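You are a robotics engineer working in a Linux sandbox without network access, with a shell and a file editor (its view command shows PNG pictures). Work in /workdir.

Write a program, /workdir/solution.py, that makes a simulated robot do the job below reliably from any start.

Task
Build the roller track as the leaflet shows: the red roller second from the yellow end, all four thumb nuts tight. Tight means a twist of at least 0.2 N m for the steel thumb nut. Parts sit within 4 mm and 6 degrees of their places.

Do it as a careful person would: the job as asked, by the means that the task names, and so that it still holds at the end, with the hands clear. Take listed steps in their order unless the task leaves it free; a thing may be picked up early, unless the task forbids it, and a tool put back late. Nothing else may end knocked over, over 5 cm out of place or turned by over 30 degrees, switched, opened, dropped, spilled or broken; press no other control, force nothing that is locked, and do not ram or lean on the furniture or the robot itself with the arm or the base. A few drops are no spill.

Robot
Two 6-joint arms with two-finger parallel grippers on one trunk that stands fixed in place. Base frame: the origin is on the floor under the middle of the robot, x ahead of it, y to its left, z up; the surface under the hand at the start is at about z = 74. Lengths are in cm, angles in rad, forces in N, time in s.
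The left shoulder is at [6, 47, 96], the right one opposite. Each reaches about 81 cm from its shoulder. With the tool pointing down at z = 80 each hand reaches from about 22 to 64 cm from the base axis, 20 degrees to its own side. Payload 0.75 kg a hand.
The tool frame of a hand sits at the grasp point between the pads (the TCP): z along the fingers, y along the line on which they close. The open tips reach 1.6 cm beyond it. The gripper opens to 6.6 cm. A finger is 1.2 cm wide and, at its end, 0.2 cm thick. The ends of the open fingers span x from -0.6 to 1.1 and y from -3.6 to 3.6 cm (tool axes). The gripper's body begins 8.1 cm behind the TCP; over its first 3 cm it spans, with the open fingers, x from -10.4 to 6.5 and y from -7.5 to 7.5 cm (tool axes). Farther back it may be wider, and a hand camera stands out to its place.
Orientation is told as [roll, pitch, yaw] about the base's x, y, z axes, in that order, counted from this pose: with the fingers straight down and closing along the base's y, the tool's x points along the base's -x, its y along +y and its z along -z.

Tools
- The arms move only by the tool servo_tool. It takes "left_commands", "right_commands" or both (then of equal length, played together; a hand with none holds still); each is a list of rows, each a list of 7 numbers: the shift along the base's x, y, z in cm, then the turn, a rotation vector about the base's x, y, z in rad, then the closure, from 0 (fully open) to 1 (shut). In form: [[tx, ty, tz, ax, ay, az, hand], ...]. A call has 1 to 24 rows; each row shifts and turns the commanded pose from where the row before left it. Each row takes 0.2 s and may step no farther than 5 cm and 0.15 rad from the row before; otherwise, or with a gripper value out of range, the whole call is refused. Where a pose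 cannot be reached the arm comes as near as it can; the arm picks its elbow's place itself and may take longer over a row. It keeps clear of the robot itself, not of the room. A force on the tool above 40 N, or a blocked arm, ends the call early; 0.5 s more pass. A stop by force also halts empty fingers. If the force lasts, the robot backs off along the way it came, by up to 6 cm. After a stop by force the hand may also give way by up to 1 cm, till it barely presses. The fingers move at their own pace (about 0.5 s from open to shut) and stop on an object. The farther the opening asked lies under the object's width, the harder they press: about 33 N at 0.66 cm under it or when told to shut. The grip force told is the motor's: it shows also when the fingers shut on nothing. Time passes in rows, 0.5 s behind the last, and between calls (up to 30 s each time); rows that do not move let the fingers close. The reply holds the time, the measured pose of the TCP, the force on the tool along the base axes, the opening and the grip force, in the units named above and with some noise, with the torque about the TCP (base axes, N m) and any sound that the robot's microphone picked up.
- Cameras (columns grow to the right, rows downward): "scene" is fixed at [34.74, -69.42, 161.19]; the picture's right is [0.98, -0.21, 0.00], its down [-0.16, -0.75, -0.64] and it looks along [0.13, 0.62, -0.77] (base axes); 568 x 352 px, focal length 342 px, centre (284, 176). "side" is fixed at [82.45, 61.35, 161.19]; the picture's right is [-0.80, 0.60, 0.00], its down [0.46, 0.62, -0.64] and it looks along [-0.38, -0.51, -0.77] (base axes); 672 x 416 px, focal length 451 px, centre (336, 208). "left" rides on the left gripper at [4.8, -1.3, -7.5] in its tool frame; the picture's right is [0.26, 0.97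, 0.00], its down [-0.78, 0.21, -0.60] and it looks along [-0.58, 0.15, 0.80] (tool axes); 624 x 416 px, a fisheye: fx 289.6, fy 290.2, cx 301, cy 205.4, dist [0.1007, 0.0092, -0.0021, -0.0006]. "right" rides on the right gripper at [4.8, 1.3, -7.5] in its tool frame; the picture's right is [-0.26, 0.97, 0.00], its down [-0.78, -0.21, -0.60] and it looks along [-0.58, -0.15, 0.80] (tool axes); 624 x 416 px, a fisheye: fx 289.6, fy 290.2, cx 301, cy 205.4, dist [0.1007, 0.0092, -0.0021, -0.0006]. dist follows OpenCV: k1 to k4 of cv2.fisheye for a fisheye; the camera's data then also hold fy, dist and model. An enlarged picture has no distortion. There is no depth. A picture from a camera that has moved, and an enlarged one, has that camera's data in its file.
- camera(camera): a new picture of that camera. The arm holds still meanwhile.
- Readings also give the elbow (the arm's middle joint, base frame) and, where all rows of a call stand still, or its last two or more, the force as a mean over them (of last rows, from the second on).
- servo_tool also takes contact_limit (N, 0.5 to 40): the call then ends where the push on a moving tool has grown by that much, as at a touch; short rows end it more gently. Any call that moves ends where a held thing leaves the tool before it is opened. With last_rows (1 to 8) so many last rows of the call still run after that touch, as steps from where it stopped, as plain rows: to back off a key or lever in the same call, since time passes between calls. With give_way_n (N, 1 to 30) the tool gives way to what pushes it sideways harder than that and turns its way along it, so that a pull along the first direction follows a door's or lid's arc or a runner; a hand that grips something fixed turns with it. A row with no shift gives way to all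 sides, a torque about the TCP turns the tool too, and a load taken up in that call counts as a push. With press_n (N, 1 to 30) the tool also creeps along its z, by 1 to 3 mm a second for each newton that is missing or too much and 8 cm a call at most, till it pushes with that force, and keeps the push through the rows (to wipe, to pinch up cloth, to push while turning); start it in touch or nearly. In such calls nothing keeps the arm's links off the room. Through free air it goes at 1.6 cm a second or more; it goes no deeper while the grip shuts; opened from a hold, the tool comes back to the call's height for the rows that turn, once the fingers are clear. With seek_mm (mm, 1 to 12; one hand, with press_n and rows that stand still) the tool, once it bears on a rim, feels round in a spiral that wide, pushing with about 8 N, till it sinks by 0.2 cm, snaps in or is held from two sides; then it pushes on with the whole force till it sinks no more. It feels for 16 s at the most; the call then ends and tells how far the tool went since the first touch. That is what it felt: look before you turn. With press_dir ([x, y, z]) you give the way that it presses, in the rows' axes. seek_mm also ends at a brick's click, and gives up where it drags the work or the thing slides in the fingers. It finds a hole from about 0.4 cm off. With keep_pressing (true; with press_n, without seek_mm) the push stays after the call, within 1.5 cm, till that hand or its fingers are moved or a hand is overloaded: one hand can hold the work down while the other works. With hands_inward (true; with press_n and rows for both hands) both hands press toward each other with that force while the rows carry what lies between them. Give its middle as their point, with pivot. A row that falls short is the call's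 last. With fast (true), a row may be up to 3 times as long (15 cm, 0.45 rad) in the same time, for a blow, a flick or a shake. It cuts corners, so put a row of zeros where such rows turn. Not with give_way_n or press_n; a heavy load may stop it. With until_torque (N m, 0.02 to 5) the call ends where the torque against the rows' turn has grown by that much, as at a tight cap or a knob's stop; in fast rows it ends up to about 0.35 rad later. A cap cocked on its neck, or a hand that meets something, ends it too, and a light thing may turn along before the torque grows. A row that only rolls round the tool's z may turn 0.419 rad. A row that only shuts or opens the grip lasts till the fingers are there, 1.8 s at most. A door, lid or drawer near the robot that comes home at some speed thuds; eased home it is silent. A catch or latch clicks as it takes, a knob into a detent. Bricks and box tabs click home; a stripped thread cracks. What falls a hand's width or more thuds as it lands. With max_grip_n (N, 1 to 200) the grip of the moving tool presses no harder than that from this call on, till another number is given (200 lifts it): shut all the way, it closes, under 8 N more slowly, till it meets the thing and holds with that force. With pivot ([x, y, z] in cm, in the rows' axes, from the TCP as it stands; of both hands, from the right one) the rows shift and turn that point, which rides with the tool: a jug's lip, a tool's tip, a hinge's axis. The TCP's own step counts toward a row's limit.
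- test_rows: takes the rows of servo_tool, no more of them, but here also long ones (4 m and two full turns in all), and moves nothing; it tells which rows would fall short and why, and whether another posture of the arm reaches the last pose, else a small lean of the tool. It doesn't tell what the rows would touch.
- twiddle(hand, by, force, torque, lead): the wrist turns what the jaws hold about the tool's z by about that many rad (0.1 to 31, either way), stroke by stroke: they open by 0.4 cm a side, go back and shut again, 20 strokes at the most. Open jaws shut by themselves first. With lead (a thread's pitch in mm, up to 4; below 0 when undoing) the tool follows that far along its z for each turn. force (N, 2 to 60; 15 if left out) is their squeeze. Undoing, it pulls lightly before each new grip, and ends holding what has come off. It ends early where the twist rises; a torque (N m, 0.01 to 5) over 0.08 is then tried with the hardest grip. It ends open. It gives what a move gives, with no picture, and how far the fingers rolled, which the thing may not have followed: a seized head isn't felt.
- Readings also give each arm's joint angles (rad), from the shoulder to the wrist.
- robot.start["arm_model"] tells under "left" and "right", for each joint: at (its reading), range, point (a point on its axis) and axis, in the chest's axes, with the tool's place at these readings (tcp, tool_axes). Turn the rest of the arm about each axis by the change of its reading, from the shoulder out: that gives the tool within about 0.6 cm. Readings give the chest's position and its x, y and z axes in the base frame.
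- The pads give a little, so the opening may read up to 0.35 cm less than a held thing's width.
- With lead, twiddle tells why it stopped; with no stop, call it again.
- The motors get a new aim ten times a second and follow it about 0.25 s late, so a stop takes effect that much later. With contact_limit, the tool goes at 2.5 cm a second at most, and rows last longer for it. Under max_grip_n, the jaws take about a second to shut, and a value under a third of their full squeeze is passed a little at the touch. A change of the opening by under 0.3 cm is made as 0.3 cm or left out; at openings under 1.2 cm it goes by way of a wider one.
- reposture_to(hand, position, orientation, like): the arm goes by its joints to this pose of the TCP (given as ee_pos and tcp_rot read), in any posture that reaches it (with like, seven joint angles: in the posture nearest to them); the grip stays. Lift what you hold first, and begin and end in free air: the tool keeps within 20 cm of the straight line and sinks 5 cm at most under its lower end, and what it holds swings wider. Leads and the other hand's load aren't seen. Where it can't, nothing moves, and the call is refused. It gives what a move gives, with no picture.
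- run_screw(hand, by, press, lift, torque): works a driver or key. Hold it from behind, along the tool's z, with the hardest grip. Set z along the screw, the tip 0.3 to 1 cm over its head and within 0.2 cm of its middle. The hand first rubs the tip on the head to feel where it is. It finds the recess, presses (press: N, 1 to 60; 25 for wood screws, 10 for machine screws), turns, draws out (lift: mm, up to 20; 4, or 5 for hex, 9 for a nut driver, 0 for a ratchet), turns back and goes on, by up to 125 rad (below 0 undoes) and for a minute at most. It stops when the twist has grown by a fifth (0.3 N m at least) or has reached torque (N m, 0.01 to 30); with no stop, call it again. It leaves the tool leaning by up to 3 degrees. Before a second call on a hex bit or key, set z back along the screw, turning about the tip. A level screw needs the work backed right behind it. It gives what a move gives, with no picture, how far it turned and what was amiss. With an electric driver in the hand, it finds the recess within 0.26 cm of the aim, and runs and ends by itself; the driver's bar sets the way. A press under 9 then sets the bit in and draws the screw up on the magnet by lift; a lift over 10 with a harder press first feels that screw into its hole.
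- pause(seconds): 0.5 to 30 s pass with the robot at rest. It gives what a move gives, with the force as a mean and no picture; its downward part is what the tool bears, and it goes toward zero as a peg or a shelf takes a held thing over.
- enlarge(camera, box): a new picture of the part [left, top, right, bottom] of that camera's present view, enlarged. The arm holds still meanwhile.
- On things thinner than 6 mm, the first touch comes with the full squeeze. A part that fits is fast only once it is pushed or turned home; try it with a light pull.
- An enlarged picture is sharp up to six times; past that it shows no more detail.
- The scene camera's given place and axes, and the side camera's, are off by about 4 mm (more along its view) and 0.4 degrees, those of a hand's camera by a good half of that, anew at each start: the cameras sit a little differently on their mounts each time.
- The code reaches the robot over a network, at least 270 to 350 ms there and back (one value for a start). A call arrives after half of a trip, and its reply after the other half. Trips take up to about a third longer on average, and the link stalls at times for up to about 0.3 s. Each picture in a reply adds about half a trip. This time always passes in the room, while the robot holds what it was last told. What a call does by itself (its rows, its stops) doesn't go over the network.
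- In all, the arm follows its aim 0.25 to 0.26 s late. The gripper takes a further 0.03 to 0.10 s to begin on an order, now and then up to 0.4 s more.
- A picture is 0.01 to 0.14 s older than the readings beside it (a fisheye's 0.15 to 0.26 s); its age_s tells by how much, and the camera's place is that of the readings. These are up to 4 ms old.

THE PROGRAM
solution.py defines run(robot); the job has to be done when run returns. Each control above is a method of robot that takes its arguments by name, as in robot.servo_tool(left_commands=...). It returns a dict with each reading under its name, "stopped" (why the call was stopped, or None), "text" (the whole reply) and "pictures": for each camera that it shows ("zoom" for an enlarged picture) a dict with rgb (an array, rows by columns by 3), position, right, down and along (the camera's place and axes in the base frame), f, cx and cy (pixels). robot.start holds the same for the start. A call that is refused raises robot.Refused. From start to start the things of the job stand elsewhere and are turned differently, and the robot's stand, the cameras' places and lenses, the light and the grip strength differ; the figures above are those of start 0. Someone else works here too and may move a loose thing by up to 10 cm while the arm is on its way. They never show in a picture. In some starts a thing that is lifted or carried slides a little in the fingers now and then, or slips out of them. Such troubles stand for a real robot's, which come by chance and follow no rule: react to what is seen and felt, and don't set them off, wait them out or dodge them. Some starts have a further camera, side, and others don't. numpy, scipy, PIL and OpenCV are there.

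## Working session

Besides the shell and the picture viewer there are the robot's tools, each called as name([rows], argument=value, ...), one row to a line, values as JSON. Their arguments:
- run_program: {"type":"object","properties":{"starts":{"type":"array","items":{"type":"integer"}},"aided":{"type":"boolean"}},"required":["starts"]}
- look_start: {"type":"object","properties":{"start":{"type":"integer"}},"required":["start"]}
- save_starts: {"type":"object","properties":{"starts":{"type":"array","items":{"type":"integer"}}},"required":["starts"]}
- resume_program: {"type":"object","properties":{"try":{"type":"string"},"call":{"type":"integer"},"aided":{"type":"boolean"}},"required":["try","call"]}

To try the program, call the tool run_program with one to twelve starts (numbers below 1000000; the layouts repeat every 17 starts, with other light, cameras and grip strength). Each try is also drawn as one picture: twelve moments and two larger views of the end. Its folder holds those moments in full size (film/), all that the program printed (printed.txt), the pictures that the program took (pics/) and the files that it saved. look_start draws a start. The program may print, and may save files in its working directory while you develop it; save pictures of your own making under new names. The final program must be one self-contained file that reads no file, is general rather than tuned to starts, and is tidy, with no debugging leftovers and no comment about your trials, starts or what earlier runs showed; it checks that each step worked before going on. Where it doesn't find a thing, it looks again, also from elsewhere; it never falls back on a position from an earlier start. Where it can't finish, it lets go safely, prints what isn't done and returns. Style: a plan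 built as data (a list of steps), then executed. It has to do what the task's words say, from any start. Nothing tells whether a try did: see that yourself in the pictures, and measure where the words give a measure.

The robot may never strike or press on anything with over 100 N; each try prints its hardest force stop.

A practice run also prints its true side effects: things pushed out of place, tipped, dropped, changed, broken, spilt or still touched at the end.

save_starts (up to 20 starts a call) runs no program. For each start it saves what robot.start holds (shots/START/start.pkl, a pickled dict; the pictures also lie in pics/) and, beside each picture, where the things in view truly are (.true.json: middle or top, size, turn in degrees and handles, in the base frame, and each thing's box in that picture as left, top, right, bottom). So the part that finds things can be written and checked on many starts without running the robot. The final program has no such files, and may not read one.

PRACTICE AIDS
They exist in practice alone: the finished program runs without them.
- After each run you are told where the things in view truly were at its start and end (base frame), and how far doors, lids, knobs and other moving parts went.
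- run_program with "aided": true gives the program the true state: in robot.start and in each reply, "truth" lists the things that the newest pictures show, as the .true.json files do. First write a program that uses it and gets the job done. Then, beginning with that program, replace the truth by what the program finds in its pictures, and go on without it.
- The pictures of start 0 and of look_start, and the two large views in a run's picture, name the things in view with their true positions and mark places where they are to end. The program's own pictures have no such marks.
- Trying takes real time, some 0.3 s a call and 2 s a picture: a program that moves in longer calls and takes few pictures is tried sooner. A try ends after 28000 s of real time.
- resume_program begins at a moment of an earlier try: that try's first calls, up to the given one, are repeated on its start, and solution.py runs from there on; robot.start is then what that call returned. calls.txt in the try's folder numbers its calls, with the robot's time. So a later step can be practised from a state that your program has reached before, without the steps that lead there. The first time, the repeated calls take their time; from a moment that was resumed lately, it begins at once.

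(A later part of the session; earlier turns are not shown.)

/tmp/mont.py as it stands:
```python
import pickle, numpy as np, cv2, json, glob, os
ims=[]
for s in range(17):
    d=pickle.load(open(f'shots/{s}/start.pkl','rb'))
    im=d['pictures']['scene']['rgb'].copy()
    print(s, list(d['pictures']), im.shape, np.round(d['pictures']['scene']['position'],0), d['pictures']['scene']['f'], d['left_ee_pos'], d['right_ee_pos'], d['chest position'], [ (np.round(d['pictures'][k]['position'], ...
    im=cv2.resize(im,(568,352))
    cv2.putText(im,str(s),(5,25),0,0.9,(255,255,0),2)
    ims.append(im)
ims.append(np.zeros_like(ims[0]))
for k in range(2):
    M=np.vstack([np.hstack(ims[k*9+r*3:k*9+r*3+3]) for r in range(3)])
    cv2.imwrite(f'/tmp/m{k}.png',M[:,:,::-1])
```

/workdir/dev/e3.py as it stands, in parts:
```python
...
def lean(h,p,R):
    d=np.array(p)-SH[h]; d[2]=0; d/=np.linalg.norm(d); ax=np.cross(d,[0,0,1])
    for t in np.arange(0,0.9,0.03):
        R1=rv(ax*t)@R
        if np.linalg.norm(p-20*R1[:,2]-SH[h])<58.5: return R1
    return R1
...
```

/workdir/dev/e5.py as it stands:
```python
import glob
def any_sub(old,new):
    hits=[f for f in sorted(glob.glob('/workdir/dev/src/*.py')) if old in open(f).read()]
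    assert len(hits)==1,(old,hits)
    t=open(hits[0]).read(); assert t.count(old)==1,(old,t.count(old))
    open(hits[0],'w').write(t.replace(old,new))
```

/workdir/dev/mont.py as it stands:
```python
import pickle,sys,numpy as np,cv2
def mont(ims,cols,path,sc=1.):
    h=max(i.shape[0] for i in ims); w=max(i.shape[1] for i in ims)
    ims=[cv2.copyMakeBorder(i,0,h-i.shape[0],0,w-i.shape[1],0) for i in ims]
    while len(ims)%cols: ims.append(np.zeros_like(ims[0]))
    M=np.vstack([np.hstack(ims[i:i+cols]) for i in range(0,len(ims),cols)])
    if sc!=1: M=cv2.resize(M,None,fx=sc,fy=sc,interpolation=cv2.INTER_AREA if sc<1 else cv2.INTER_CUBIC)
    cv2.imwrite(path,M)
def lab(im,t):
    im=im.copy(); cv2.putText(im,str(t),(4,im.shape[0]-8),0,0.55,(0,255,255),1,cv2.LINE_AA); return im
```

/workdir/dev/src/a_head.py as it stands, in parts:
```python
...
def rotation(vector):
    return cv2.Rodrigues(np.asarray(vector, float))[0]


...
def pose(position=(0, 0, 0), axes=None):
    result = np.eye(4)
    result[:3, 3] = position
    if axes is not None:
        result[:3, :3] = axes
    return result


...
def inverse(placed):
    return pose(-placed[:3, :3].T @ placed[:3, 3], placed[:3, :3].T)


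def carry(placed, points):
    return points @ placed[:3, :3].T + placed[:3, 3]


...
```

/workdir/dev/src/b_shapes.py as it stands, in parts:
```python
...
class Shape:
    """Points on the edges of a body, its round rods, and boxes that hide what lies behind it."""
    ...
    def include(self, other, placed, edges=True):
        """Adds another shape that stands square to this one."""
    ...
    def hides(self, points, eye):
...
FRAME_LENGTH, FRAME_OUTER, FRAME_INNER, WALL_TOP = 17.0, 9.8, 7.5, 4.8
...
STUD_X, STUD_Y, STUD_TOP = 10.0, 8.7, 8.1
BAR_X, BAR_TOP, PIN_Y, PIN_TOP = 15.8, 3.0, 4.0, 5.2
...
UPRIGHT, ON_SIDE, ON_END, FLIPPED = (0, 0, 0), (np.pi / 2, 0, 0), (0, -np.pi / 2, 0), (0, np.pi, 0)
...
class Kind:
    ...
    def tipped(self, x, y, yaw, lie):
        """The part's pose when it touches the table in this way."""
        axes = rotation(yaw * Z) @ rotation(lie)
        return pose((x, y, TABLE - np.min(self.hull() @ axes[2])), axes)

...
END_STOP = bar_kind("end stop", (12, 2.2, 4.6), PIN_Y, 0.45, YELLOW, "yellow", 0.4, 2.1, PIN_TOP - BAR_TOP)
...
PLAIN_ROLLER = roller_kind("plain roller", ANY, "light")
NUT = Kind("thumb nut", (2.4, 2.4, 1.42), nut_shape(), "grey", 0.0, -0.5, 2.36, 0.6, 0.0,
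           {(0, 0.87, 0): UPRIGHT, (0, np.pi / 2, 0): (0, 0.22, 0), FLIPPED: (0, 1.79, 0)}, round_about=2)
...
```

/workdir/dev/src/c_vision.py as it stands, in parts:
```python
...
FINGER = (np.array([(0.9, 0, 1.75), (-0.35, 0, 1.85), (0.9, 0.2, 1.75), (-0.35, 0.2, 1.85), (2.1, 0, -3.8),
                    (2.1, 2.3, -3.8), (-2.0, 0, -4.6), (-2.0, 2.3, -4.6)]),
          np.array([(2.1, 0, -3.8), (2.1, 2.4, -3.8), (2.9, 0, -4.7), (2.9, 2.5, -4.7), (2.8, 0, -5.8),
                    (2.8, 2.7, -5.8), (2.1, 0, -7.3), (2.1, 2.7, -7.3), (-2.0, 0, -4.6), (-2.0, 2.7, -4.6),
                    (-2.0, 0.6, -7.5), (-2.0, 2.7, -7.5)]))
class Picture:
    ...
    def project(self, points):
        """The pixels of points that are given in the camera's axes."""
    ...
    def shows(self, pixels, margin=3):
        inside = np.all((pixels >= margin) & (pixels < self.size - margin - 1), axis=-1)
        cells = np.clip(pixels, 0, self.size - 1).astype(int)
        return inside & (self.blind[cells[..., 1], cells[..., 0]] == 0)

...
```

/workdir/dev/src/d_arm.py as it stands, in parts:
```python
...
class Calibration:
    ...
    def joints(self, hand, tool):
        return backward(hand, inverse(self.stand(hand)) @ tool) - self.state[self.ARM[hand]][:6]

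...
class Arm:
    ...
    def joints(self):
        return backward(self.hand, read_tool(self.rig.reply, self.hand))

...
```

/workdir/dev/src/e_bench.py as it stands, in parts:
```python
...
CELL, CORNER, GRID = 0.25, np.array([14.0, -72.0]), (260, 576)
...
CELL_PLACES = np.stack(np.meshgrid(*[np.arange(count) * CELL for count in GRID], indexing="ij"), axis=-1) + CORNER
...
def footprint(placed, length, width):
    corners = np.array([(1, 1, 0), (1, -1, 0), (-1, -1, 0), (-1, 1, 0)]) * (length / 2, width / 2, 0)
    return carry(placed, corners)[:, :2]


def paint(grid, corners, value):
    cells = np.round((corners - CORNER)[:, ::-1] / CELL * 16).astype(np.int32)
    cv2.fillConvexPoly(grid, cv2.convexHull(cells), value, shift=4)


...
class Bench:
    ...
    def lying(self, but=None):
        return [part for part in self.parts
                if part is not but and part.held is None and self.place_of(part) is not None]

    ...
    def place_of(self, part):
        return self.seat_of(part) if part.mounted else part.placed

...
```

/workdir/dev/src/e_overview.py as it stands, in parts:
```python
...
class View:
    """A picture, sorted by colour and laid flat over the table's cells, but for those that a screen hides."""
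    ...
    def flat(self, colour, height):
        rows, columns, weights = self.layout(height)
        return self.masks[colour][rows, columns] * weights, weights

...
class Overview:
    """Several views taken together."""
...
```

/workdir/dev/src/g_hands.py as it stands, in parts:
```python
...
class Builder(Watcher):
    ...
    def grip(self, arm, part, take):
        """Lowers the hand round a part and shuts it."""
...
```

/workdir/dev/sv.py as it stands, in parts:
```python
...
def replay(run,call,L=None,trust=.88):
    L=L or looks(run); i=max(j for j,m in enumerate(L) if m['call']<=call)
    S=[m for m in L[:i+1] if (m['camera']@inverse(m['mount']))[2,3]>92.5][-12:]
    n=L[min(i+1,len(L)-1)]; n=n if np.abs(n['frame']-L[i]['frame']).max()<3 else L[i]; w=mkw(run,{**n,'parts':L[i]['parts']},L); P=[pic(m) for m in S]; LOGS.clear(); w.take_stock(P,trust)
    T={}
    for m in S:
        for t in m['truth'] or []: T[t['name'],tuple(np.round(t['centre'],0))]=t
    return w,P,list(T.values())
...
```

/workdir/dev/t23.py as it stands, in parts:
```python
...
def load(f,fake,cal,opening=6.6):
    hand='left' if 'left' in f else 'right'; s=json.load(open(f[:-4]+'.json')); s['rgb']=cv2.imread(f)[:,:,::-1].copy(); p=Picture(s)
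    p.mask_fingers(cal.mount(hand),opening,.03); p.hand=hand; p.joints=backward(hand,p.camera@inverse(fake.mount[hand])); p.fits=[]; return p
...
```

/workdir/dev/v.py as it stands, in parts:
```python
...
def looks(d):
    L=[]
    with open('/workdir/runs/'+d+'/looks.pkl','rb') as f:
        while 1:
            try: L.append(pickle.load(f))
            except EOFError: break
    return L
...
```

```bash
cd /workdir/runs; for s in 433 435; do echo == $s; sed -n '/SCENARIO roller/,$p' 028_start$s/report.txt | grep -v "  frame\|candidate\|   part \|carry\|guess\|earlier" | cut -c1-170 | head -24; done; echo == 436;  sed -n '/SCENARIO entry/,$p' 028_start436/report.txt | grep -v "  frame\|candidate\|   part \|carry\|guess\|earlier" | cut -c1-170 | head -24; echo == 437;  sed -n '/SCENARIO red/,$p' 028_start437/report.txt | grep -v "  frame\|candidate\|carry\|guess\|earlier" | cut -c1-170 | head -70 | grep -v "part [^r]\|part rail"; python - <<'E'
import pickle
S=pickle.load(open('/workdir/shots/0/start.pkl','rb')) if __import__('os').path.exists('/workdir/shots/0/start.pkl') else None
if S: print([j['range'] for j in S['arm_model']['left']['joints']] if 'joints' in S['arm_model']['left'] else S['arm_model']['left'])
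E
```

```text
== 433
 221  507.2 SCENARIO roller on
 221  507.2 DROP plain roller 0.23775883211440477 [49.3 -0.8 84. ]
 221  507.2 TAKE plain roller right 0.23 [ 57.3 -26.1  75.8] to [49.3 -0.8 84. ] 
 223  523.6   holes 1.00
 227  529.5    opening 2.88 32.6 [-0.2  0.3 -0.6]
 228  529.5   held plain roller q 0.93 n 74 [-0.1  0.3  0.   0.2  3.4  6.3] [-2.8  0.   1.6] holes 1.00
 230  535.6   held plain roller q 0.83 n 75 [-0.1 -0.   0.3 -0.  -3.4 -1.3] [-2.8  0.   1.6] holes 1.00
 234  540.7 BELIEVED [ 57.1 -25.9  76.1] -1 [  0.2  -0.  100. ]
 237  547.5 STEP survey
 289  632.0 TROUBLE survey not found: plain roller
 289  632.0 STEP free
 289  632.0 STEP survey
 341  741.2 TROUBLE survey not found: plain roller
 341  741.2 STEP free
 341  741.2 STEP survey
 393  849.9 TROUBLE survey not found: plain roller
 393  849.9 STEP free
 393  849.9 RESULT roller on survey
== 435
 169  377.1 SCENARIO roller on
 169  377.1 DROP plain roller 0.10821392773706731 [53.8 -8.2 84. ]
 169  377.1 TAKE plain roller right 0.10 [ 51.3 -28.9  76.1] to [53.8 -8.2 84. ] 
 171  380.9   holes 1.00
 177  388.8    opening 2.89 29.1 [-1.5 -0.3 -2.7]
 178  388.8   held plain roller q 0.88 n 75 [ 0.4 -0.2 -0.4 -0.2  2.6 -5.2] [-2.9 -0.   1.3] holes 1.00
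 180  395.0   held plain roller q 0.79 n 75 [-0.2 -0.1  1.5 -0.1 58.3 -1.6] [-2.9 -0.   1.6] holes 1.00
 184  399.4 BELIEVED [ 51.3 -28.9  76.2] 0 [ -0.  -0. 100.]
 187  405.7 STEP survey
 214  437.8   lead plain roller 0.65 [ 55.2 -11.5  80.4] 90
 222  472.3   examine plain roller ['0.35'] [ 57.6 -11.9  75.3] [ -0.1   0.  100. ]
 222  472.3   lead plain roller 0.55 [25.5  3.  75.9] 90
 233  512.0   examine plain roller ['0.43'] [25.1  2.4 76.2] [  0.6   0.  100. ]
 258  554.8   lead plain roller 0.65 [ 55.  -16.5  80.4] 90
 266  594.5   examine plain roller ['0.32'] [ 57.4 -15.1  75.7] [  1.8   0.  100. ]
 266  594.5   lead plain roller 0.57 [25.5  3.5 75.9] 90
 277  636.0   examine plain roller ['0.44'] [25.7  3.5 76. ] [  1.   -0.1 100. ]
 277  636.0 TROUBLE survey not found: plain roller
 277  636.0 STEP free
 280  653.0 STEP survey
 307  685.2   lead plain roller 0.65 [55.2 -8.2 80.4] 86
 315  719.7   examine plain roller ['0.35'] [57.7 -9.9 75.4] [ -1.5   0.  100. ]
 315  719.7   lead plain roller 0.53 [25.5  3.5 75.9] 90
 326  758.9   examine plain roller ['0.45'] [25.7  3.5 76. ] [  2.5  -0.3 100. ]
== 436
 232  586.6 SCENARIO entry on
 232  586.6 DROP entry block 0.9757189825647522 [55.9  6.6 83.8]
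 232  586.6 TAKE entry block left 0.97 [43.5 50.1 75.3] to [55.9  6.6 83.8] 
 234  590.5   holes 1.00
 238  596.4    opening 2.10 32.9 [ 0.6 -0.4 -1.3]
 239  596.4   held entry block q 0.80 n 56 [-0.7 -0.3  1.1  0.2 -7.1  2.8] [ 0. -0.  2.] holes 0.94
 242  607.7   held entry block q 0.71 n 55 [ 0.   0.   0.1 -1.3  0.   0.4] [ 0. -0.  2.] holes 0.69
 246  612.4 TRUTH entry block [57.4, 6.7, 75.1] -142.0 90
 246  612.4 BELIEVED [43.6 50.1 75.4] 111 [  0.6  -0.2 100. ]
 249  619.1 STEP survey
 276  652.6   lead entry block 0.83 [55.5  7.5 77.3] 130
 285  693.0   examine entry block ['-0.04', '0.89'] [57.4  7.2 75.1] [-0.5 99.9  3.2]
 285  693.0 STEP right
 294  730.8   examine entry block ['-0.01', '0.83'] [57.4  7.2 75.1] [ 0.  99.9  3.6]
 294  730.8 TROUBLE right the entry block cannot be set upright
 294  730.8 STEP free
 297  746.4 STEP survey
 324  780.3   lead entry block 0.81 [55.5  7.5 77.3] 130
 333  819.7   examine entry block ['-0.01', '0.89'] [57.4  7.2 75.2] [ -0.6 100.    1. ]
 333  819.7 STEP right
 342  857.8   examine entry block ['0.00', '0.82'] [57.4  7.1 75.1] [  0.  100.    1.1]
 342  857.8 TROUBLE right the entry block cannot be set upright
 342  857.8 STEP free
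 345  874.4 STEP survey
== 437
 169  411.8 SCENARIO red lean
 169  411.8 DROP red roller 0.09814976629272976 [37.6  0.7 84. ]
 169  411.8 TAKE red roller left 0.05 [50.9 23.4 75.9] to [37.6  0.7 84. ] 
 171  415.7   part red roller q 0.97 n 131 [-0.5  0.3  2.2  0.   1.2  2.2]
 171  415.7   holes 1.00
 175  422.0    opening 2.87 33.1 [ 0.4 -0.7 -1. ]
 176  422.0   held red roller q 0.88 n 77 [-0.   0.3 -0.4  0.   2.6 -5. ] [-2.8  0.   1.1] holes 1.00
 179  431.5   held red roller q 0.86 n 77 [-0.  -0.   0.1 -0.  -1.2  1.4] [-2.8  0.   1.1] holes 1.00
 183  437.0 BELIEVED [51.  23.4 76.1] 175 [ -0.4   0.  100. ]
 186  444.2 STEP survey
 213  480.1   part red roller q 0.49 n 82 [ -0.6  -9.5   1.3  -0.   -0.5 -54.3]
 213  480.1   part red roller q 0.07 n 102 [-0.8  1.2 -0.3 -0.  -0.  -9.6]
 213  480.1   part red roller q 0.08 n 110 [-0.1  1.9 -0.  -0.   0.  -4.6]
 213  480.1   part red roller q 0.38 n 136 [-11.5  -9.8   2.3  -0.   -0.3  -9.2]
 213  480.1   part red roller q 0.10 n 108 [-1.3  0.5 -0.1 -0.   0.2 12.1]
 213  480.1   part red roller q 0.05 n 81 [ -1.6   0.8   0.1   0.   -0.  -10.1]
 213  480.1   part red roller q 0.04 n 83 [-0.  -1.9 -0.1 -0.   0.  -1.2]
 213  480.1   part red roller q 0.10 n 100 [ 2.1  1.  -0.4  0.  -0.2 -0.4]
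 213  480.1   part red roller q 0.22 n 130 [-1.5  7.7 -0.5  0.   0.2 31.1]
 213  480.1   part red roller q 0.00 n 137 [ 0.  0.  0. -0.  0. -0.]
 213  480.1   lead red roller 0.85 [35.2  0.2 77.9] 0
 222  519.8   examine red roller ['0.96'] [35.5  0.3 79.3] [30.3  2.3 95.3]
 222  519.8   lead end stop 0.93 [45.8  0.2 78.3] 90
 231  556.2   examine end stop ['0.90', '0.31', '0.00'] [46.7 -0.3 76.2] [ -1.1  -0.2 100. ]
 231  556.2 STEP right
 240  589.0   examine red roller ['0.96'] [35.6  0.2 79.3] [30.9 -0.1 95.1]
 249  623.7   examine end stop ['0.93', '0.24', '0.00'] [46.7 -0.2 76.4] [ -0.9  -0.2 100. ]
 258  657.7   examine rail ['0.83', '0.71'] [34.5 -0.3 75.2] [  0.    0.3 100. ]
 258  657.7 STEP away
 258  657.7 BELIEVED [35.6  0.2 79.3] 2 [30.9  0.  95.1]
 258  657.7 TAKE red roller left 3.71 [35.6  0.2 79.3] to [51.   0.  75.5] 
 263  690.9   part red roller q 0.87 n 128 [-0.9  1.2 -1.5  0.   5.8 -4.2]
 271  701.8    opening 2.91 32.9 [-2.9  2.4 -3.2]
 272  701.8   held red roller q 0.84 n 75 [ -0.7   0.2  -0.8  -2.1  -8.9 -22.3] [-2.4  0.1  2. ] holes 1.00
 274  708.0   held red roller q 0.84 n 74 [ 0.3  0.   0.2  0.9 21.4  9. ] [-2.3  0.1  2.1] holes 1.00
 276  711.1    lay [ 1.3 -0.7  0.9] [ 0.5 13.   2.2  4.6 -6.8 -1.1]
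 277  712.2    lay [ 2.2 -2.1  0.8] [ 0.7 17.4  9.4 -1.6  2.8  1.4]
 282  717.7   part red roller q 0.26 n 121 [ -0.1 -19.7   0.6   0.   -0.4  65.1]
 282  717.7 TROUBLE away the red roller does not lie where it was laid
 282  717.7 STEP free
 285  725.1 STEP survey
{'at': [1.05924, 0.2995, 0.0, 1.17513, 0.0, 1.68459, 1.05418], 'range': [[-3.05433, 3.05433], [-1.81514, 1.22173], [0.0, 0.0], [0.03491, 3.10669], [-3.05433, 3.05433], [-1.8326, 2.19911], [-3.05433, 3.05433]], 'point': [[6.0, 47.0, -4.81], [6.0, 47.0, 0.0], [6.0, 47.0, 0.0], [13.12, 34.32, 26.91], [22.86, 16.96, 28.83], [27.73, 8.28, 29.79], [27.64, 8.44, 19.31]], 'axis': [[0.0, 0.0, -1.0], [0.872, 0.4895, 0.0], [0.0, 0.0, 0.0], [0.872, 0.4895, 0.0], [-0.4872, 0.868, -0.096], [0.872, 0.4895, 0.0001], [0.0086, -0.0154, 0.9998]], 'slides': [False, False, False, False, False, False, False], 'tcp': [27.57, 8.59, 9.82], 'tool_axes': [[-1.0, 0.0042, 0.0079], [0.0043, 0.9999, 0.0154], [-0.0078, 0.0154, -0.9999]]}
```

```bash
cd /workdir/runs; sed -n '130,150p' 028_start430/calls.txt | cut -c1-330
```

```text
130 344.0 s servo_tool
131 345.1 s servo_tool
132 346.3 s servo_tool
133 347.5 s servo_tool
134 349.6 s servo_tool
135 350.7 s servo_tool
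136 351.7 s servo_tool
137 353.8 s servo_tool
138 354.2 s camera
139 355.6 s servo_tool
140 356.7 s servo_tool
141 358.5 s servo_tool
142 363.0 s servo_tool
143 364.2 s servo_tool
144 365.3 s servo_tool
145 366.4 s servo_tool
146 369.1 s servo_tool
147 370.1 s servo_tool
148 371.2 s servo_tool
149 372.5 s servo_tool
150 373.6 s servo_tool
```

```bash
cd /workdir/dev; python - <<'E'
from v import looks
for d,a,b in (('028_start433',233,265),('028_start435',183,215),('028_start437',280,315)):
    print(d,[(m['call'],m['hand'][0]) for m in looks(d) if a<=m['call']<=b])
    for m in looks(d):
        if a<=m['call']<=b:
            T=[(t['centre'],t['yaw'],t['tilt']) for t in m['truth'] if 'roller' in t['name'] and 'rest' not in t['name'] and abs(t['centre'][1])<18]
            if T: print(m['call'],T); break
E
```

```text
028_start433 [(234, 'r'), (241, 'l'), (243, 'l'), (245, 'l'), (247, 'l'), (249, 'l'), (251, 'l'), (254, 'r'), (256, 'r'), (258, 'r'), (260, 'r'), (262, 'r'), (264, 'r')]
028_start435 [(184, 'r'), (191, 'l'), (193, 'l'), (195, 'l'), (197, 'l'), (199, 'l'), (201, 'l'), (204, 'r'), (206, 'r'), (208, 'r'), (210, 'r'), (212, 'r'), (214, 'r')]
028_start437 [(282, 'l'), (289, 'l'), (291, 'l'), (293, 'l'), (295, 'l'), (297, 'l'), (299, 'l'), (302, 'r'), (304, 'r'), (306, 'r'), (308, 'r'), (310, 'r'), (312, 'r'), (314, 'r')]
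282 [([53.7, -0.1, 75.5], -180.0, 140)]
```

```bash
cd /workdir/dev; python v.py 028_start433:234r,247r+028_start435:184r,199r+028_start437:282r,297r 2 0.9
```

```text
(no output)
```

View /tmp/v.png

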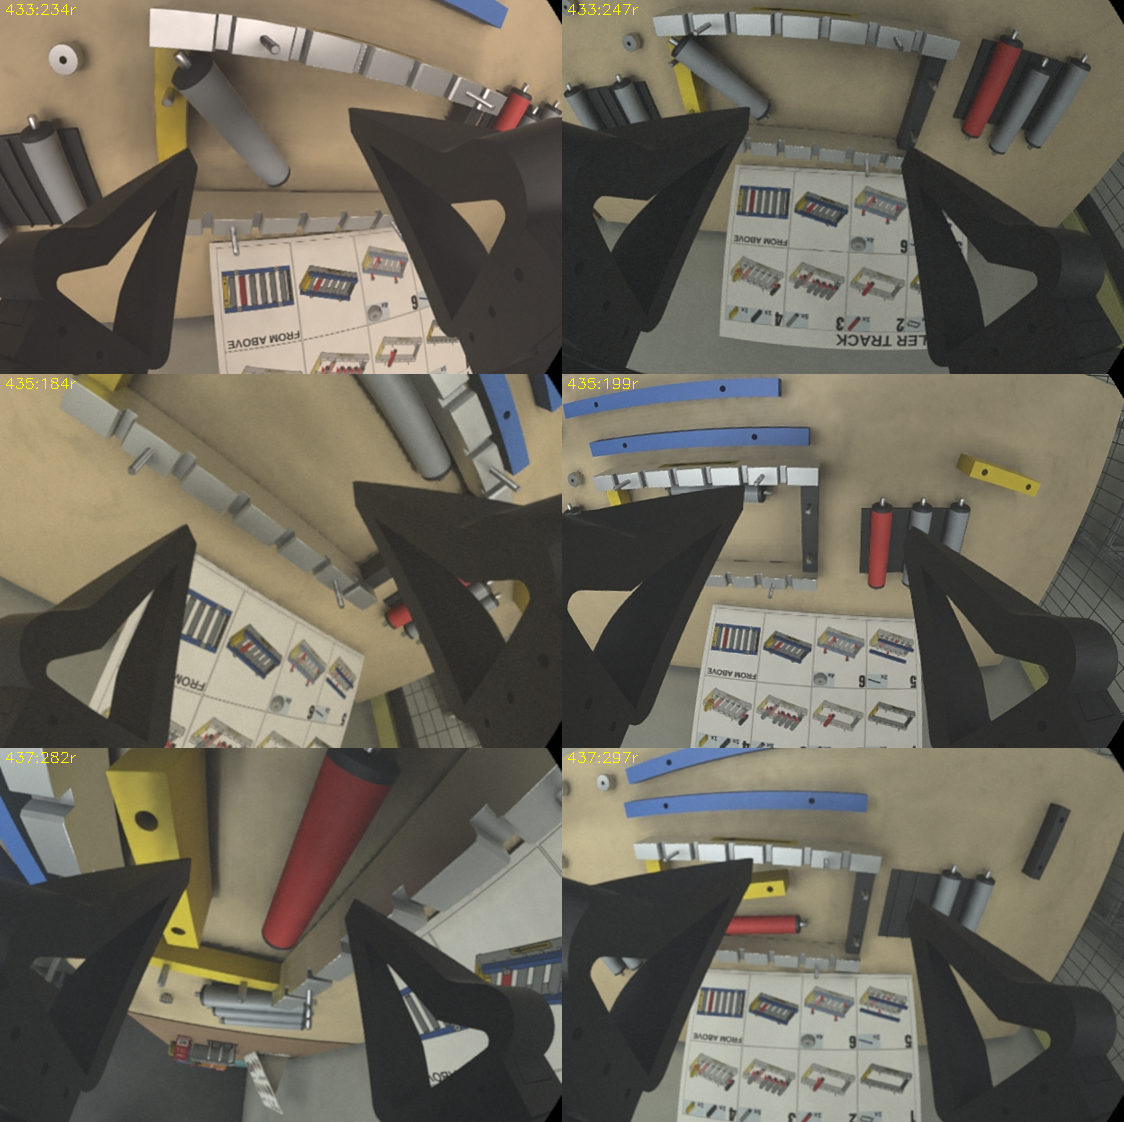

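```bash
cd /workdir/dev; cat sv.py; cat t28.py; cat t32.py | head -40
```

```text
# offline replay of the surveys in logged runs
from q4 import *
import ld,re,zlib
LOGS=[]
ld.report=lambda *a:LOGS.append(' '.join(map(str,a)))
NAMES={'guide rail':RAIL,'end stop':END_STOP,'entry block':ENTRY_BLOCK,'brake roller':RED_ROLLER,'plain roller':PLAIN_ROLLER,'steel thumb nut':NUT}
def stocks(run):
    "call numbers at which take_stock ran"
    out=[]
    for l in open('/workdir/runs/'+run+'/report.txt'):
        if '  candidate' in l:
            c=int(l.split()[0])
            if c not in out: out.append(c)
    return out
def mkw(run,m,L):
    w=Builder.__new__(Builder); c=Calibration.__new__(Calibration); c.state,c.covariance=[a.copy() for a in m['cal']]
    c.nominal_mount={}
    for h in HANDS:
        k=next(x for x in L if x['hand']==h); c.nominal_mount[h]=k['mount']@inverse(from_twist(k['cal'][0][c.ARM[h]][12:]))
    w.calibration=c; w.bench=Bench(c); w.calibrated=True; w.unsure=None; w.doubts=[]
    for p,(n,pl,held,mo) in zip(w.bench.parts,m['parts']): p.placed,p.mounted,p.held=pl,mo,held; p.tight=mo and p.kind is NUT and pl[2,3]<82
    return w
def replay(run,call,L=None,trust=.88):
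    L=L or looks(run); i=max(j for j,m in enumerate(L) if m['call']<=call)
    S=[m for m in L[:i+1] if (m['camera']@inverse(m['mount']))[2,3]>92.5][-12:]
    n=L[min(i+1,len(L)-1)]; n=n if np.abs(n['frame']-L[i]['frame']).max()<3 else L[i]; w=mkw(run,{**n,'parts':L[i]['parts']},L); P=[pic(m) for m in S]; LOGS.clear(); w.take_stock(P,trust)
    T={}
    for m in S:
        for t in m['truth'] or []: T[t['name'],tuple(np.round(t['centre'],0))]=t
    return w,P,list(T.values())
def show(w):
    H=np.maximum(w.bench.heights(),w.bench.ground); im=cv2.applyColorMap((np.clip((H-74)/8,0,1)**.5*255).astype(np.uint8),2); im[w.bench.table==0]//=3
    im[w.bench.lane>0]=im[w.bench.lane>0]//2+100
    return im[::-1,::-1].copy()
def one(run):
    L=looks(run); out=[]
    for c in stocks(run)[:7]:
        w,P,T=replay(run,c,L); bad=[]
        for p in w.bench.parts:
            if p.mounted: continue
            cs=[t['centre'] for t in T if NAMES.get(t['name']) is p.kind]
            e=np.nan if p.placed is None or not cs else np.linalg.norm(np.array(cs)-p.placed[:3,3],axis=1).min()
            if not e<1.6: bad.append((p.kind.name,round(float(e),1),None if p.placed is None else p.placed[:3,3].round(1)))
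        low=[]
        for a,b in zip(LOGS,LOGS[1:]):
            if 'earlier' in a: low.append('E '+a.split()[1]+b.split(' q ')[1][:4])
            if 'candidate' in a:
                s=float(a.split('[')[0].split()[-1]); q=float(b.split(' q ')[1][:4])
                if (s<0.7 and q>0.45) or (s>0.55 and q<0.65): low.append('%s %.2f/%.2f'%(a.split()[1],s,q))
        out.append(f'{run} {c} {bad} {low}')
    return out
if __name__=='__main__':
    from multiprocessing import Pool
    with Pool(2) as p:
        for o in p.imap(one,sys.argv[1:]): print('\n'.join(o))
from t25 import *
def one(run):
    b,P,T=first(run); tones=[]; tt=ld.table_tone
    def t2(s): r=tt(s); tones.append(r); return r
    ld.table_tone=t2; LOG=[]; ld.report=lambda *a:LOG.append(a)
    b.follow_leads=lambda p,l:print("LEADS",run,p.kind.name,[(round(float(s),2),g[:2,3]) for s,g in l]); b.take_stock(P); ld.table_tone=tt; tones=np.array(tones); bad=[]
    for p in b.bench.parts:
        cs=[t['centre'] for t in T if sv.NAMES.get(t['name']) is p.kind]
        e=np.nan if p.placed is None or not cs else np.linalg.norm(np.array(cs)-p.placed[:3,3],axis=1).min()
        if not e<1.0: bad.append((p.kind.name,round(float(e),1)))
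    c=[float(a[2]) for a in LOG if a[0]=='  candidate']
    sc=Overview([View(p,b.camera(p)) for p in P])
    return run[9:],tones[:6,0].min().round(2),tones[:6,0].max().round(2),tones[6:,0].min().round(2),tones[6:,0].max().round(2),tones[:,1].mean().round(2),len(c),min(c),bad,cv2.resize(showmap(b),None,fx=.5,fy=.5,interpolation=cv2.INTER_AREA)
if __name__=='__main__':
    runs=[r for r in sorted(os.listdir('/workdir/runs')) if r[:3] in('022','023','024')]; ims=[]
    with Pool(2) as p:
        for r in p.imap(one,runs): print(*r[:-1]); ims.append(r[-1])
    cv2.imwrite('/tmp/v.png',np.vstack([np.hstack(ims[i:i+4]) for i in range(0,36,4)]))
from sv import *
import os
def one(run,call):
    L=looks(run); ms=[m for m in L if m['call']<=call][-4:]; m=ms[-1]; w=mkw('',m,L)
    line=[l for l in open('/workdir/runs/'+run+'/report.txt') if '  examine ' in l and l.split()[0].isdigit() and int(l.split()[0])==call][0]
    kind=next(k for k in LEAFLET if k.name in line); cam=np.mean([x['camera'][:2,3] for x in ms],axis=0)
    part=min([p for p in w.bench.parts if p.kind is kind and not p.mounted],key=lambda p:np.linalg.norm(p.placed[:2,3]-cam))
    P=[pic(x) for x in ms]; w.look_round=lambda *a:P; LOGS.clear(); t0=time.time(); g=part.placed.copy()
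    T=[t for t in m['truth'] if NAMES.get(t['name']) is kind]; t=min(T,key=lambda t:np.linalg.norm(np.array(t['centre'])-g[:3,3])) if T else {'centre':0,'yaw':0,'tilt':0}
    try: r=w.examine(part,'left')
    except Trouble as e: r=e
    print(run,call,LOGS[-1],'guess',g[:3,3],round(np.degrees(heading(g))),'->',r if isinstance(r,Exception) else np.degrees(r),part.placed[:3,3],round(np.degrees(heading(part.placed))),'truth',t['centre'],t['yaw'],t['tilt'],'%.0fs'%(time.time()-t0),flush=True)
if __name__=='__main__':
  for run,calls in (('027_start1006',(628,694,760,826)),('027_start437',(143,236,264,292)),('022_start408',(556,581)),('020_start202',(182,217,244)),('023_start424',(706,732))):
    for c in calls: one(run,c)
```

```bash
cd /workdir/dev; rm -rf old/src9; cp -r src old/src9; cat > p.py <<'E'
from e5 import any_sub
# masks
any_sub('''    def mask_fingers(self, mount, opening, margin):
        self.blind[:] = 0
        for piece, side in itertools.product(FINGER, (-1, 1)):
            corners = (piece + opening / 2 * Y) * (1, side, 1)
            chords = np.linspace(corners[:, None], corners[None], 5).reshape(-1, 3)
            pixels = self.project(carry(inverse(mount), chords))
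            cv2.fillConvexPoly(self.blind, cv2.convexHull(np.clip(pixels, -5000, 5000).round().astype(np.int32)), 1)
''','''    def mask(self, corners):
        """Blinds the picture to a convex body, whose corners are given in the camera's axes."""
        pixels = self.project(np.linspace(corners[:, None], corners[None], 5).reshape(-1, 3))
        cv2.fillConvexPoly(self.blind, cv2.convexHull(np.clip(pixels, -5000, 5000).round().astype(np.int32)), 1)

    def without(self, boxes, placed):
        """The picture, blind to some boxes of a body whose pose is given in the camera's axes."""
        result = copy(self)
        result.blind = self.blind.copy()
        for low, high in boxes:
            cuts = np.linspace(low[0], high[0], int((high[0] - low[0]) / 6) + 2)
            for ends in zip(cuts, cuts[1:]):
                result.mask(carry(placed, np.array(list(itertools.product(ends, *np.c_[low[1:], high[1:]])))))
        return result

    def mask_fingers(self, mount, opening, margin):
        for piece, side in itertools.product(FINGER, (-1, 1)):
            self.mask(carry(inverse(mount), (piece + opening / 2 * Y) * (1, side, 1)))
''')
any_sub('''    """A picture, sorted by colour and laid flat over the table's cells, but for those that a screen hides."""

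    def __init__(self, picture, camera, screen=None, screen_place=np.eye(4)):
        self.picture, self.camera, self.layouts = picture, camera, {}
        self.screen, self.screen_view = screen or Shape(), inverse(screen_place)
''','''    """A picture, sorted by colour and laid flat over the table's cells."""

    def __init__(self, picture, camera):
        self.picture, self.camera, self.layouts = picture, camera, {}
''')
any_sub('''            cells = np.dstack([CELL_PLACES, np.full(GRID, height)])
            points = carry(inverse(self.camera), cells)
            pixels = self.picture.project(points)
            eye = (self.screen_view @ self.camera)[:3, 3]
            hidden = self.screen.hides(carry(self.screen_view, cells.reshape(-1, 3)), eye)
            steepness = (self.camera[2, 3] - height) / np.linalg.norm(points, axis=-1)
            weights = (self.picture.shows(pixels) & ~hidden.reshape(GRID)) * steepness ** 10
''','''            points = carry(inverse(self.camera), np.dstack([CELL_PLACES, np.full(GRID, height)]))
            pixels = self.picture.project(points)
            steepness = (self.camera[2, 3] - height) / np.linalg.norm(points, axis=-1)
            weights = self.picture.shows(pixels) * steepness ** 10
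''')
any_sub('''        frame, near = self.calibration.frame(), np.zeros(GRID, np.uint8)
        paint(near, footprint(frame, 2 * FRAME_LENGTH + kind.size[0], 2 * FRAME_OUTER + kind.size[0]), 1)
        for y in (-STUD_Y, STUD_Y) if kind is PLAIN_ROLLER else ():
            paint(near, footprint(frame @ pose(y * Y), 2 * FRAME_LENGTH, 4), 0)
        for part in self.bench.lying():
            if part.kind is kind:
                paint(near, footprint(self.bench.place_of(part), kind.size[0], kind.size[1] + 1), 0)
        overview = Overview([View(picture, self.camera(picture)) for picture in pictures])
        return [lead for rise in (2.0, 4.5)
''','''        near, alike = np.zeros(GRID, np.uint8), Shape()
        reach = 2 * FRAME_LENGTH + kind.size[0], 2 * FRAME_OUTER + kind.size[0]
        paint(near, footprint(self.calibration.frame(), *reach), 1)
        for part in self.bench.lying():
            if part.kind is kind:
                paint(near, footprint(self.bench.place_of(part), kind.size[0], kind.size[1] + 1), 0)
                alike.include(kind.shape, part.seat, edges=False) if part.mounted else None
        overview = self.overview(pictures, alike.boxes + FRAME_COLOURS.get(kind.colour, []))
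        return [lead for rise in (0.0, 2.0, 4.5)
''')
any_sub('''    def take_stock(self, pictures):
        bench, frame, screen = self.bench, self.calibration.frame(), Shape()
''','''    def overview(self, pictures, boxes):
        """The pictures taken together, but for what lies in line with some boxes of the frame."""
        cameras, frame = [self.camera(picture) for picture in pictures], self.calibration.frame()
        return Overview([View(picture.without(boxes, inverse(camera) @ frame), camera)
                         for picture, camera in zip(pictures, cameras)])

    def take_stock(self, pictures):
        bench, frame = self.bench, self.calibration.frame()
''')
any_sub('''        screen.boxes.append(((-x, -y, 0), (x, y, top)))
        overview = Overview([View(picture, self.camera(picture), screen, frame) for picture in pictures])
''','''        overview = self.overview(pictures, [((-x, -y, 0), (x, y, top))])
''')
any_sub('''BAR_X, BAR_TOP, PIN_Y, PIN_TOP = 15.8, 3.0, 4.0, 5.2
''','''BAR_X, BAR_TOP, PIN_Y, PIN_TOP = 15.8, 3.0, 4.0, 5.2
# The boxes of the frame that have the colour of a part.
FRAME_COLOURS = {"yellow": [((BAR_X - 1.4, -FRAME_INNER, 0), (BAR_X + 1.4, FRAME_INNER, BAR_TOP))],
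                 "dark": [((-BAR_X - 1.4, -FRAME_INNER, 0), (-BAR_X + 1.4, FRAME_INNER, BAR_TOP))],
                 "light": [((-FRAME_LENGTH, y - 1.3, 0), (FRAME_LENGTH, y + 1.3, WALL_TOP)) for y in (-STUD_Y, STUD_Y)]}
''')
# spots
any_sub('''        for other in self.lying(part):
            if other.kind.round_about == 0 and not other.mounted:
''','''        paint(taken, footprint(self.calibration.frame(), 2 * FRAME_LENGTH, 2 * FRAME_OUTER), 1)
        for other in self.lying(part):
            if other.kind.round_about == 0 and not other.mounted:
''')
# wrist limit
any_sub('''        return 2 * max(0.0, 0.75 - joints[:, 2].min()) + 0.05 * joints[0, 5] ** 2 + 3 * overlap
''','''        stretch, bend = max(0.0, 0.75 - joints[:, 2].min()), max(0.0, joints[:, 4].max() - 1.75)
        return 2 * stretch + 15 * bend + 0.05 * joints[0, 5] ** 2 + 3 * overlap
''')
# tipped grips
any_sub('''        """The tool's poses, in the part's axes, that grip it while it lies tipped, each with its lean."""
        placed, grips, upended = self.tipped(0, 0, 0, lie), [], ON_END in (lie, self.righting.get(lie))
        tilts = (-0.8, -0.65, -0.5, 0.5, 0.65, 0.8) if self is NUT or upended else [0]
        for spin, tilt in itertools.product((0, np.pi), tilts):
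            tool = flat(0, 0, spin, placed[2, 3]) @ self.grip(tilt, self.offset)
''','''        """The tool's poses, in the part's axes, that grip it while it lies tipped, each with its cost."""
        placed, grips, upended = self.tipped(0, 0, 0, lie), [], ON_END in (lie, self.righting.get(lie))
        tilts = {0.5: 0.01, 0.65: 0, 0.8: 0.01} if self is NUT or upended else {0: 0, 0.25: 0.4, 0.5: 1.5}
        for spin, sign, tilt in itertools.product((0, np.pi), (-1, 1), tilts):
            tool = flat(0, 0, spin, placed[2, 3]) @ self.grip(sign * tilt, self.offset)
''')
any_sub("grips.append((inverse(placed) @ tool, abs(tilt)))","grips.append((inverse(placed) @ tool, tilts[tilt]))")
any_sub("costs + [(lean - 0.65) ** 2 / 2 for _, lean in grips]","costs + [cost for _, cost in grips]")
any_sub('''        level, turns, pivot = part.placed @ inverse(tip), np.arange(12) * np.pi / 6, int(len(grips) > 2)
''','''        level, turns = part.placed @ inverse(tip), np.arange(12) * np.pi / 6
        level = level @ pose(axes=rotation(np.pi * (level[2, 2] < 0) * X))
''')
any_sub('''            swing, travel = (np.linalg.norm((leaves - takes)[..., :2, axis], axis=-1) for axis in (pivot, 3))
''','''            swing, travel = (np.linalg.norm((leaves - takes)[..., :2, axis], axis=-1) for axis in (1, 3))
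''')
any_sub("part.kind is END_STOP and part.placed[2, 0] > 0.9","part.kind is END_STOP and abs(part.placed[2, 0]) > 0.9")
E
python p.py; sed -i 's/def replay(run,call,L=None,trust=.88)/def replay(run,call,L=None)/; s/w.take_stock(P,trust)/w.follow_leads=lambda p,l:print("LEADS",p.kind.name,[(round(float(s),2),g[:3,3].round(1).tolist(),round(np.degrees(heading(g)))) for s,g in sorted(l,key=lambda a:-a[0])[:6]]); w.take_stock(P)/' sv.py; cat ld.py; cat > t33.py <<'E'
from sv import *
for run,call in (('028_start433',264),('028_start435',214),('028_start437',213),('028_start437',314),('028_start436',276),('028_start436',83),('028_start432',82)):
    t0=time.time(); print(run,call); w,P,T=replay(run,call); print('  ',[(t['name'],t['centre'],t['yaw']) for t in T if abs(t['centre'][1])<18 and 'rail' not in t['name']][:4],time.time()-t0)
E
python t33.py
```

```text
import glob,pickle,sys,time
for f in sorted(glob.glob('/workdir/dev/src/*.py')): exec(compile(open(f).read(),f,'exec'))
from mont import *
np.set_printoptions(precision=2,suppress=True,linewidth=200)
def draw(p,shape,T,obst=(),sc=1,im=None,col=(255,0,255)):
    if im is None:
        im=np.clip(p.rgb,0,255).astype(np.uint8)[:,:,::-1].copy(); 
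        im=cv2.resize(im,None,fx=sc,fy=sc,interpolation=cv2.INTER_CUBIC)
        cs,_=cv2.findContours(cv2.resize(p.blind,None,fx=sc,fy=sc,interpolation=0),cv2.RETR_LIST,cv2.CHAIN_APPROX_SIMPLE); cv2.drawContours(im,cs,-1,(0,200,0),1)
    if shape is not None:
        o=Outline(p,shape,T,obst)
        for u in o.pixels: cv2.circle(im,tuple(np.round(((u+.5)*sc-.5)*16).astype(int)),9,col,-1,cv2.LINE_AA,4)
    return im
def plot(series,w=900,h=260,title=''):
    im=np.full((h,w,3),255,np.uint8); lo=min(np.min(s) for s in series); hi=max(np.max(s) for s in series)+1e-9
    for s,c in zip(series,[(0,0,0),(0,0,255),(255,0,0),(0,160,0),(200,0,200),(0,150,200)]):
        P=np.c_[np.linspace(30,w-10,len(s)),h-15-(np.array(s)-lo)/(hi-lo)*(h-30)].astype(np.int32); cv2.polylines(im,[P],False,c,1,cv2.LINE_AA)
        for p in P: cv2.circle(im,tuple(p),2,c,-1)
    cv2.putText(im,'%.1f %s'%(hi,title),(0,12),0,.45,(0,0,0)); cv2.putText(im,'%.1f'%lo,(0,h-3),0,.45,(0,0,0)); return im
028_start433 264
LEADS plain roller [(0.89, [52.5, -1.5, 75.9], 35), (0.83, [51.2, -1.5, 77.9], 39), (0.55, [75.8, 34.8, 75.9], 0), (0.54, [70.0, 30.0, 75.9], 82), (0.54, [70.0, 30.0, 75.9], 82), (0.53, [68.5, 30.5, 77.9], 78)]
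   [] 14.144900560379028
028_start435 214
LEADS plain roller [(0.9, [43.5, -4.8, 75.9], 86), (0.82, [43.0, -4.5, 77.9], 86), (0.69, [42.0, -4.8, 80.4], 86), (0.55, [77.5, -12.0, 75.9], 0), (0.55, [25.5, 3.0, 75.9], 90), (0.54, [70.0, 24.2, 75.9], 82)]
   [] 13.677611589431763
028_start437 213
LEADS red roller [(0.85, [35.2, 0.2, 77.9], 0), (0.66, [35.5, 0.5, 80.4], 176), (0.63, [35.0, 0.2, 75.9], 0), (0.57, [32.5, 0.5, 75.9], 0), (0.25, [31.5, -1.5, 80.4], 23), (0.21, [34.2, 2.8, 75.9], 35)]
LEADS end stop [(0.98, [46.2, -0.5, 76.3], 90), (0.93, [45.8, 0.2, 78.3], 90), (0.74, [45.0, -1.8, 80.8], 90), (0.38, [44.8, 6.5, 80.8], 90), (0.36, [45.8, -8.0, 78.3], 90), (0.33, [48.2, -1.5, 76.3], 60)]
   [('track frame', [49.6, 0.6, 78.0], -96.0), ('brake roller', [35.6, 0.4, 79.1], -67.0), ('end stop', [46.7, -0.2, 76.3], 0.0)] 17.91661500930786
028_start437 314
LEADS red roller [(0.98, [53.2, -0.2, 75.9], 90), (0.94, [52.0, -0.2, 77.9], 90), (0.81, [50.5, 0.8, 80.4], 90), (0.23, [50.8, -7.2, 75.9], 47), (0.21, [54.5, -7.5, 77.9], 125), (0.17, [53.0, -8.0, 80.4], 125)]
LEADS end stop [(0.98, [46.0, -0.5, 76.3], 95), (0.92, [45.5, 0.0, 78.3], 95), (0.73, [44.5, -1.5, 80.8], 90), (0.36, [44.0, -5.2, 78.3], 65), (0.35, [44.2, 6.8, 80.8], 90), (0.33, [44.5, -5.8, 76.3], 60)]
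   [('track frame', [49.6, 0.6, 78.0], -96.0), ('brake roller', [53.7, -0.1, 75.5], -180.0), ('end stop', [46.4, -0.3, 76.3], 5.0)] 18.38475251197815
028_start436 276
LEADS entry block [(0.9, [56.8, 7.2, 75.3], 130), (0.83, [55.5, 7.5, 77.3], 130), (0.69, [54.0, 7.8, 79.8], 130), (0.6, [59.0, 44.0, 75.3], 5), (0.47, [58.5, -34.2, 75.3], 160), (0.47, [76.5, 68.8, 75.3], 0)]
   [('track frame', [57.6, 6.3, 78.0], -86.0), ('end stop', [43.7, -0.3, 76.3], 0.0), ('entry block', [57.4, 6.7, 75.1], -142.0), ('steel thumb nut', [46.5, -16.3, 74.7], -37.0)] 12.98111867904663
028_start436 83
LEADS end stop [(0.81, [42.2, 32.2, 76.3], 95), (0.8, [40.0, 34.2, 76.3], 95), (0.59, [41.8, 28.5, 78.3], 100), (0.59, [41.0, 28.5, 80.8], 100), (0.58, [42.5, 28.8, 76.3], 95), (0.46, [40.5, 28.5, 76.3], 70)]
   [('track frame', [57.6, 6.3, 78.0], -86.0), ('steel thumb nut', [46.5, -16.3, 74.7], -37.0)] 12.846264362335205
028_start432 82
LEADS end stop [(0.82, [37.5, 38.2, 76.3], 100), (0.66, [36.0, 35.8, 76.3], 85), (0.52, [39.0, 40.8, 76.3], 80), (0.35, [39.2, 33.2, 76.3], 135), (0.34, [39.5, 36.2, 76.3], 35), (0.33, [34.5, 41.0, 76.3], 20)]
   [('track frame', [54.1, 12.1, 78.0], -94.0), ('plain roller', [58.4, -16.2, 76.1], -84.0), ('steel thumb nut', [26.9, -12.1, 74.7], 78.0), ('leaflet', [79.1, 12.0, 87.3], -91.0)] 13.171284198760986
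```

```bash
cd /workdir/dev; cat > p.py <<'E'
from e5 import any_sub
any_sub('''        near, alike = np.zeros(GRID, np.uint8), Shape()
        reach = 2 * FRAME_LENGTH + kind.size[0], 2 * FRAME_OUTER + kind.size[0]
        paint(near, footprint(self.calibration.frame(), *reach), 1)
        for part in self.bench.lying():
            if part.kind is kind:
                paint(near, footprint(self.bench.place_of(part), kind.size[0], kind.size[1] + 1), 0)
                alike.include(kind.shape, part.seat, edges=False) if part.mounted else None
''','''        near, alike, (length, width, _) = np.zeros(GRID, np.uint8), Shape(), kind.size
        paint(near, footprint(self.calibration.frame(), 2 * FRAME_LENGTH + length, 2 * FRAME_OUTER + length), 1)
        for part in self.bench.lying():
            if part.kind is kind:
                paint(near, footprint(self.bench.place_of(part), length, width + 1), 0)
            if part.kind is kind and part.mounted:
                alike.include(kind.shape, part.seat)
''')
E
python p.py; cat t31.py; cd ../runs; for f in 02[0237]_start*/report.txt; do awk -v f=${f:0:13} '/TAKE/{t=$0} /carry/{c=$4; cc=$1} /NOTE.*held thing left/{split(t,a,"TAKE"); match($0,/row [0-9]+/); print f, substr(a[2],1,22), (t~/mounting/?"M":"-"), "n="c, "dcall="$1-cc, substr($0,RSTART,RLENGTH)}' $f; done
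```

```text
from sv import *
import os
for d in sorted(glob.glob('/workdir/runs/02[1237]_*')):
    if not os.path.exists(d+'/report.txt'): continue
    lines=open(d+'/report.txt').read().split('\n')
    for l in lines:
        if 'TROUBLE' in l and 'left the tool' in l and 'free the' not in l:
            c=int(l.split()[0]); f=d+'/state_%04d.pkl'%c
            try: S=pickle.loads(zlib.decompress(open(f,'rb').read()))
            except Exception as e: print(d[-12:],c,'nostate'); continue
            p=[p for p in S['parts'] if p['held'] is not None]
            if not p: continue
            p=p[0]; c_=Calibration.__new__(Calibration); c_.__dict__=S['cal']; h=p['holder']
            T=c_.tool(h,backward(h,read_tool(S['reply'],h)))@p['held']; F=inverse(c_.frame())@T
            print(d[-12:],c,l.split('TROUBLE')[1].split(' a move')[0].ljust(30),l.split('stopped in ')[1][:6],'in frame',F[:3,3].round(1),'yaw',round(np.degrees(heading(F))))
022_start408/  entry block left 0.03 M n=11 dcall=1 row 9
022_start408/  rail left 0.12 [51.   M n=34 dcall=1 row 8
022_start408/  thumb nut right 0.00  M n=20 dcall=1 row 6
022_start414/  end stop left 0.08 [4 - n=20 dcall=1 row 11
022_start414/  red roller left 0.30  M n=22 dcall=1 row 8
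023_start417/  end stop left 0.06 [3 - n=18 dcall=1 row 11
023_start417/  thumb nut left 0.00 [ M n=26 dcall=1 row 9
023_start417/  thumb nut right 0.00  M n=19 dcall=1 row 11
023_start424/  thumb nut left 0.00 [ M n=35 dcall=1 row 7
023_start424/  thumb nut left 0.00 [ M n=32 dcall=1 row 6
027_start1005  plain roller left 0.0 M n=25 dcall=1 row 6
027_start1006  entry block left 0.04 - n=26 dcall=1 row 12
027_start1006  entry block right 0.0 M n=18 dcall=1 row 12
027_start431/  thumb nut right 0.00  - n=24 dcall=1 row 8
027_start431/  thumb nut left 0.00 [ M n=34 dcall=1 row 13
027_start432/  thumb nut right 0.00  - n=17 dcall=1 row 6
027_start435/  thumb nut left 0.00 [ M n=20 dcall=1 row 5
027_start437/  rail right 0.01 [34.6 - n=43 dcall=1 row 11
027_start437/  rail right 0.00 [30.5 - n=9 dcall=1 row 7
027_start437/  thumb nut right 0.00  - n=12 dcall=1 row 11
027_start437/  plain roller right 0. M n=22 dcall=1 row 12
```

```bash
cd /workdir/dev; timeout 570 python t28.py 2>&1 | cut -c1-150
```

```text
404 -0.41 -0.4 -0.34 -0.32 0.08 14 0.93 []
405 -0.31 -0.29 -0.35 -0.33 0.06 14 0.94 []
406 -0.29 -0.28 -0.31 -0.3 0.06 14 0.94 []
407 -0.35 -0.34 -0.24 -0.23 0.07 14 0.92 []
408 -0.31 -0.29 -0.25 -0.24 0.08 14 0.91 [('red roller', 1.1)]
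409 -0.32 -0.31 -0.3 -0.29 0.08 14 0.94 []
410 -0.42 -0.39 -0.34 -0.32 0.08 14 0.95 []
411 -0.35 -0.31 -0.42 -0.41 0.08 14 0.92 []
412 -0.22 -0.16 -0.33 -0.32 0.05 14 0.94 []
413 -0.25 -0.23 -0.24 -0.23 0.07 14 0.9 []
414 -0.35 -0.33 -0.36 -0.34 0.08 14 0.91 [('red roller', 1.0), ('plain roller', 1.2), ('plain roller', 1.4), ('entry block', 1.1)]
415 -0.22 -0.19 -0.16 -0.15 0.05 14 0.89 []
416 -0.31 -0.28 -0.22 -0.21 0.06 14 0.87 []
417 -0.33 -0.32 -0.39 -0.38 0.08 14 0.95 [('red roller', 1.2), ('plain roller', 1.0), ('plain roller', 1.1), ('plain roller', 1.2), ('plain roller', 1
418 -0.2 -0.19 -0.32 -0.29 0.06 14 0.88 []
419 -0.39 -0.37 -0.39 -0.38 0.06 14 0.93 []
420 -0.36 -0.34 -0.38 -0.37 0.07 14 0.88 []
421 -0.33 -0.31 -0.35 -0.34 0.07 14 0.93 []
422 -0.32 -0.29 -0.33 -0.32 0.05 14 0.93 []
423 -0.35 -0.33 -0.33 -0.32 0.06 14 0.94 []
424 -0.35 -0.33 -0.4 -0.38 0.08 14 0.93 []
425 -0.38 -0.34 -0.36 -0.35 0.05 14 0.83 []
426 -0.25 -0.23 -0.27 -0.26 0.05 14 0.94 []
427 -0.25 -0.2 -0.37 -0.37 0.05 14 0.9 []
1000 -0.18 -0.15 -0.36 -0.35 0.09 14 0.94 []
1001 -0.38 -0.34 -0.24 -0.22 0.06 14 0.82 []
1002 -0.33 -0.31 -0.3 -0.29 0.06 14 0.93 []
1003 -0.35 -0.33 -0.29 -0.28 0.06 14 0.94 []
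1004 -0.27 -0.25 -0.32 -0.31 0.06 14 0.93 []
1005 -0.42 -0.39 -0.37 -0.36 0.06 14 0.95 []
1006 -0.33 -0.3 -0.34 -0.33 0.08 14 0.94 []
1007 -0.28 -0.22 -0.29 -0.28 0.04 14 0.93 []
1008 -0.33 -0.32 -0.34 -0.32 0.06 14 0.92 []
1009 -0.31 -0.3 -0.3 -0.29 0.06 14 0.92 []
1010 -0.33 -0.3 -0.29 -0.28 0.05 14 0.92 []
1011 -0.38 -0.36 -0.41 -0.4 0.06 14 0.85 []
```

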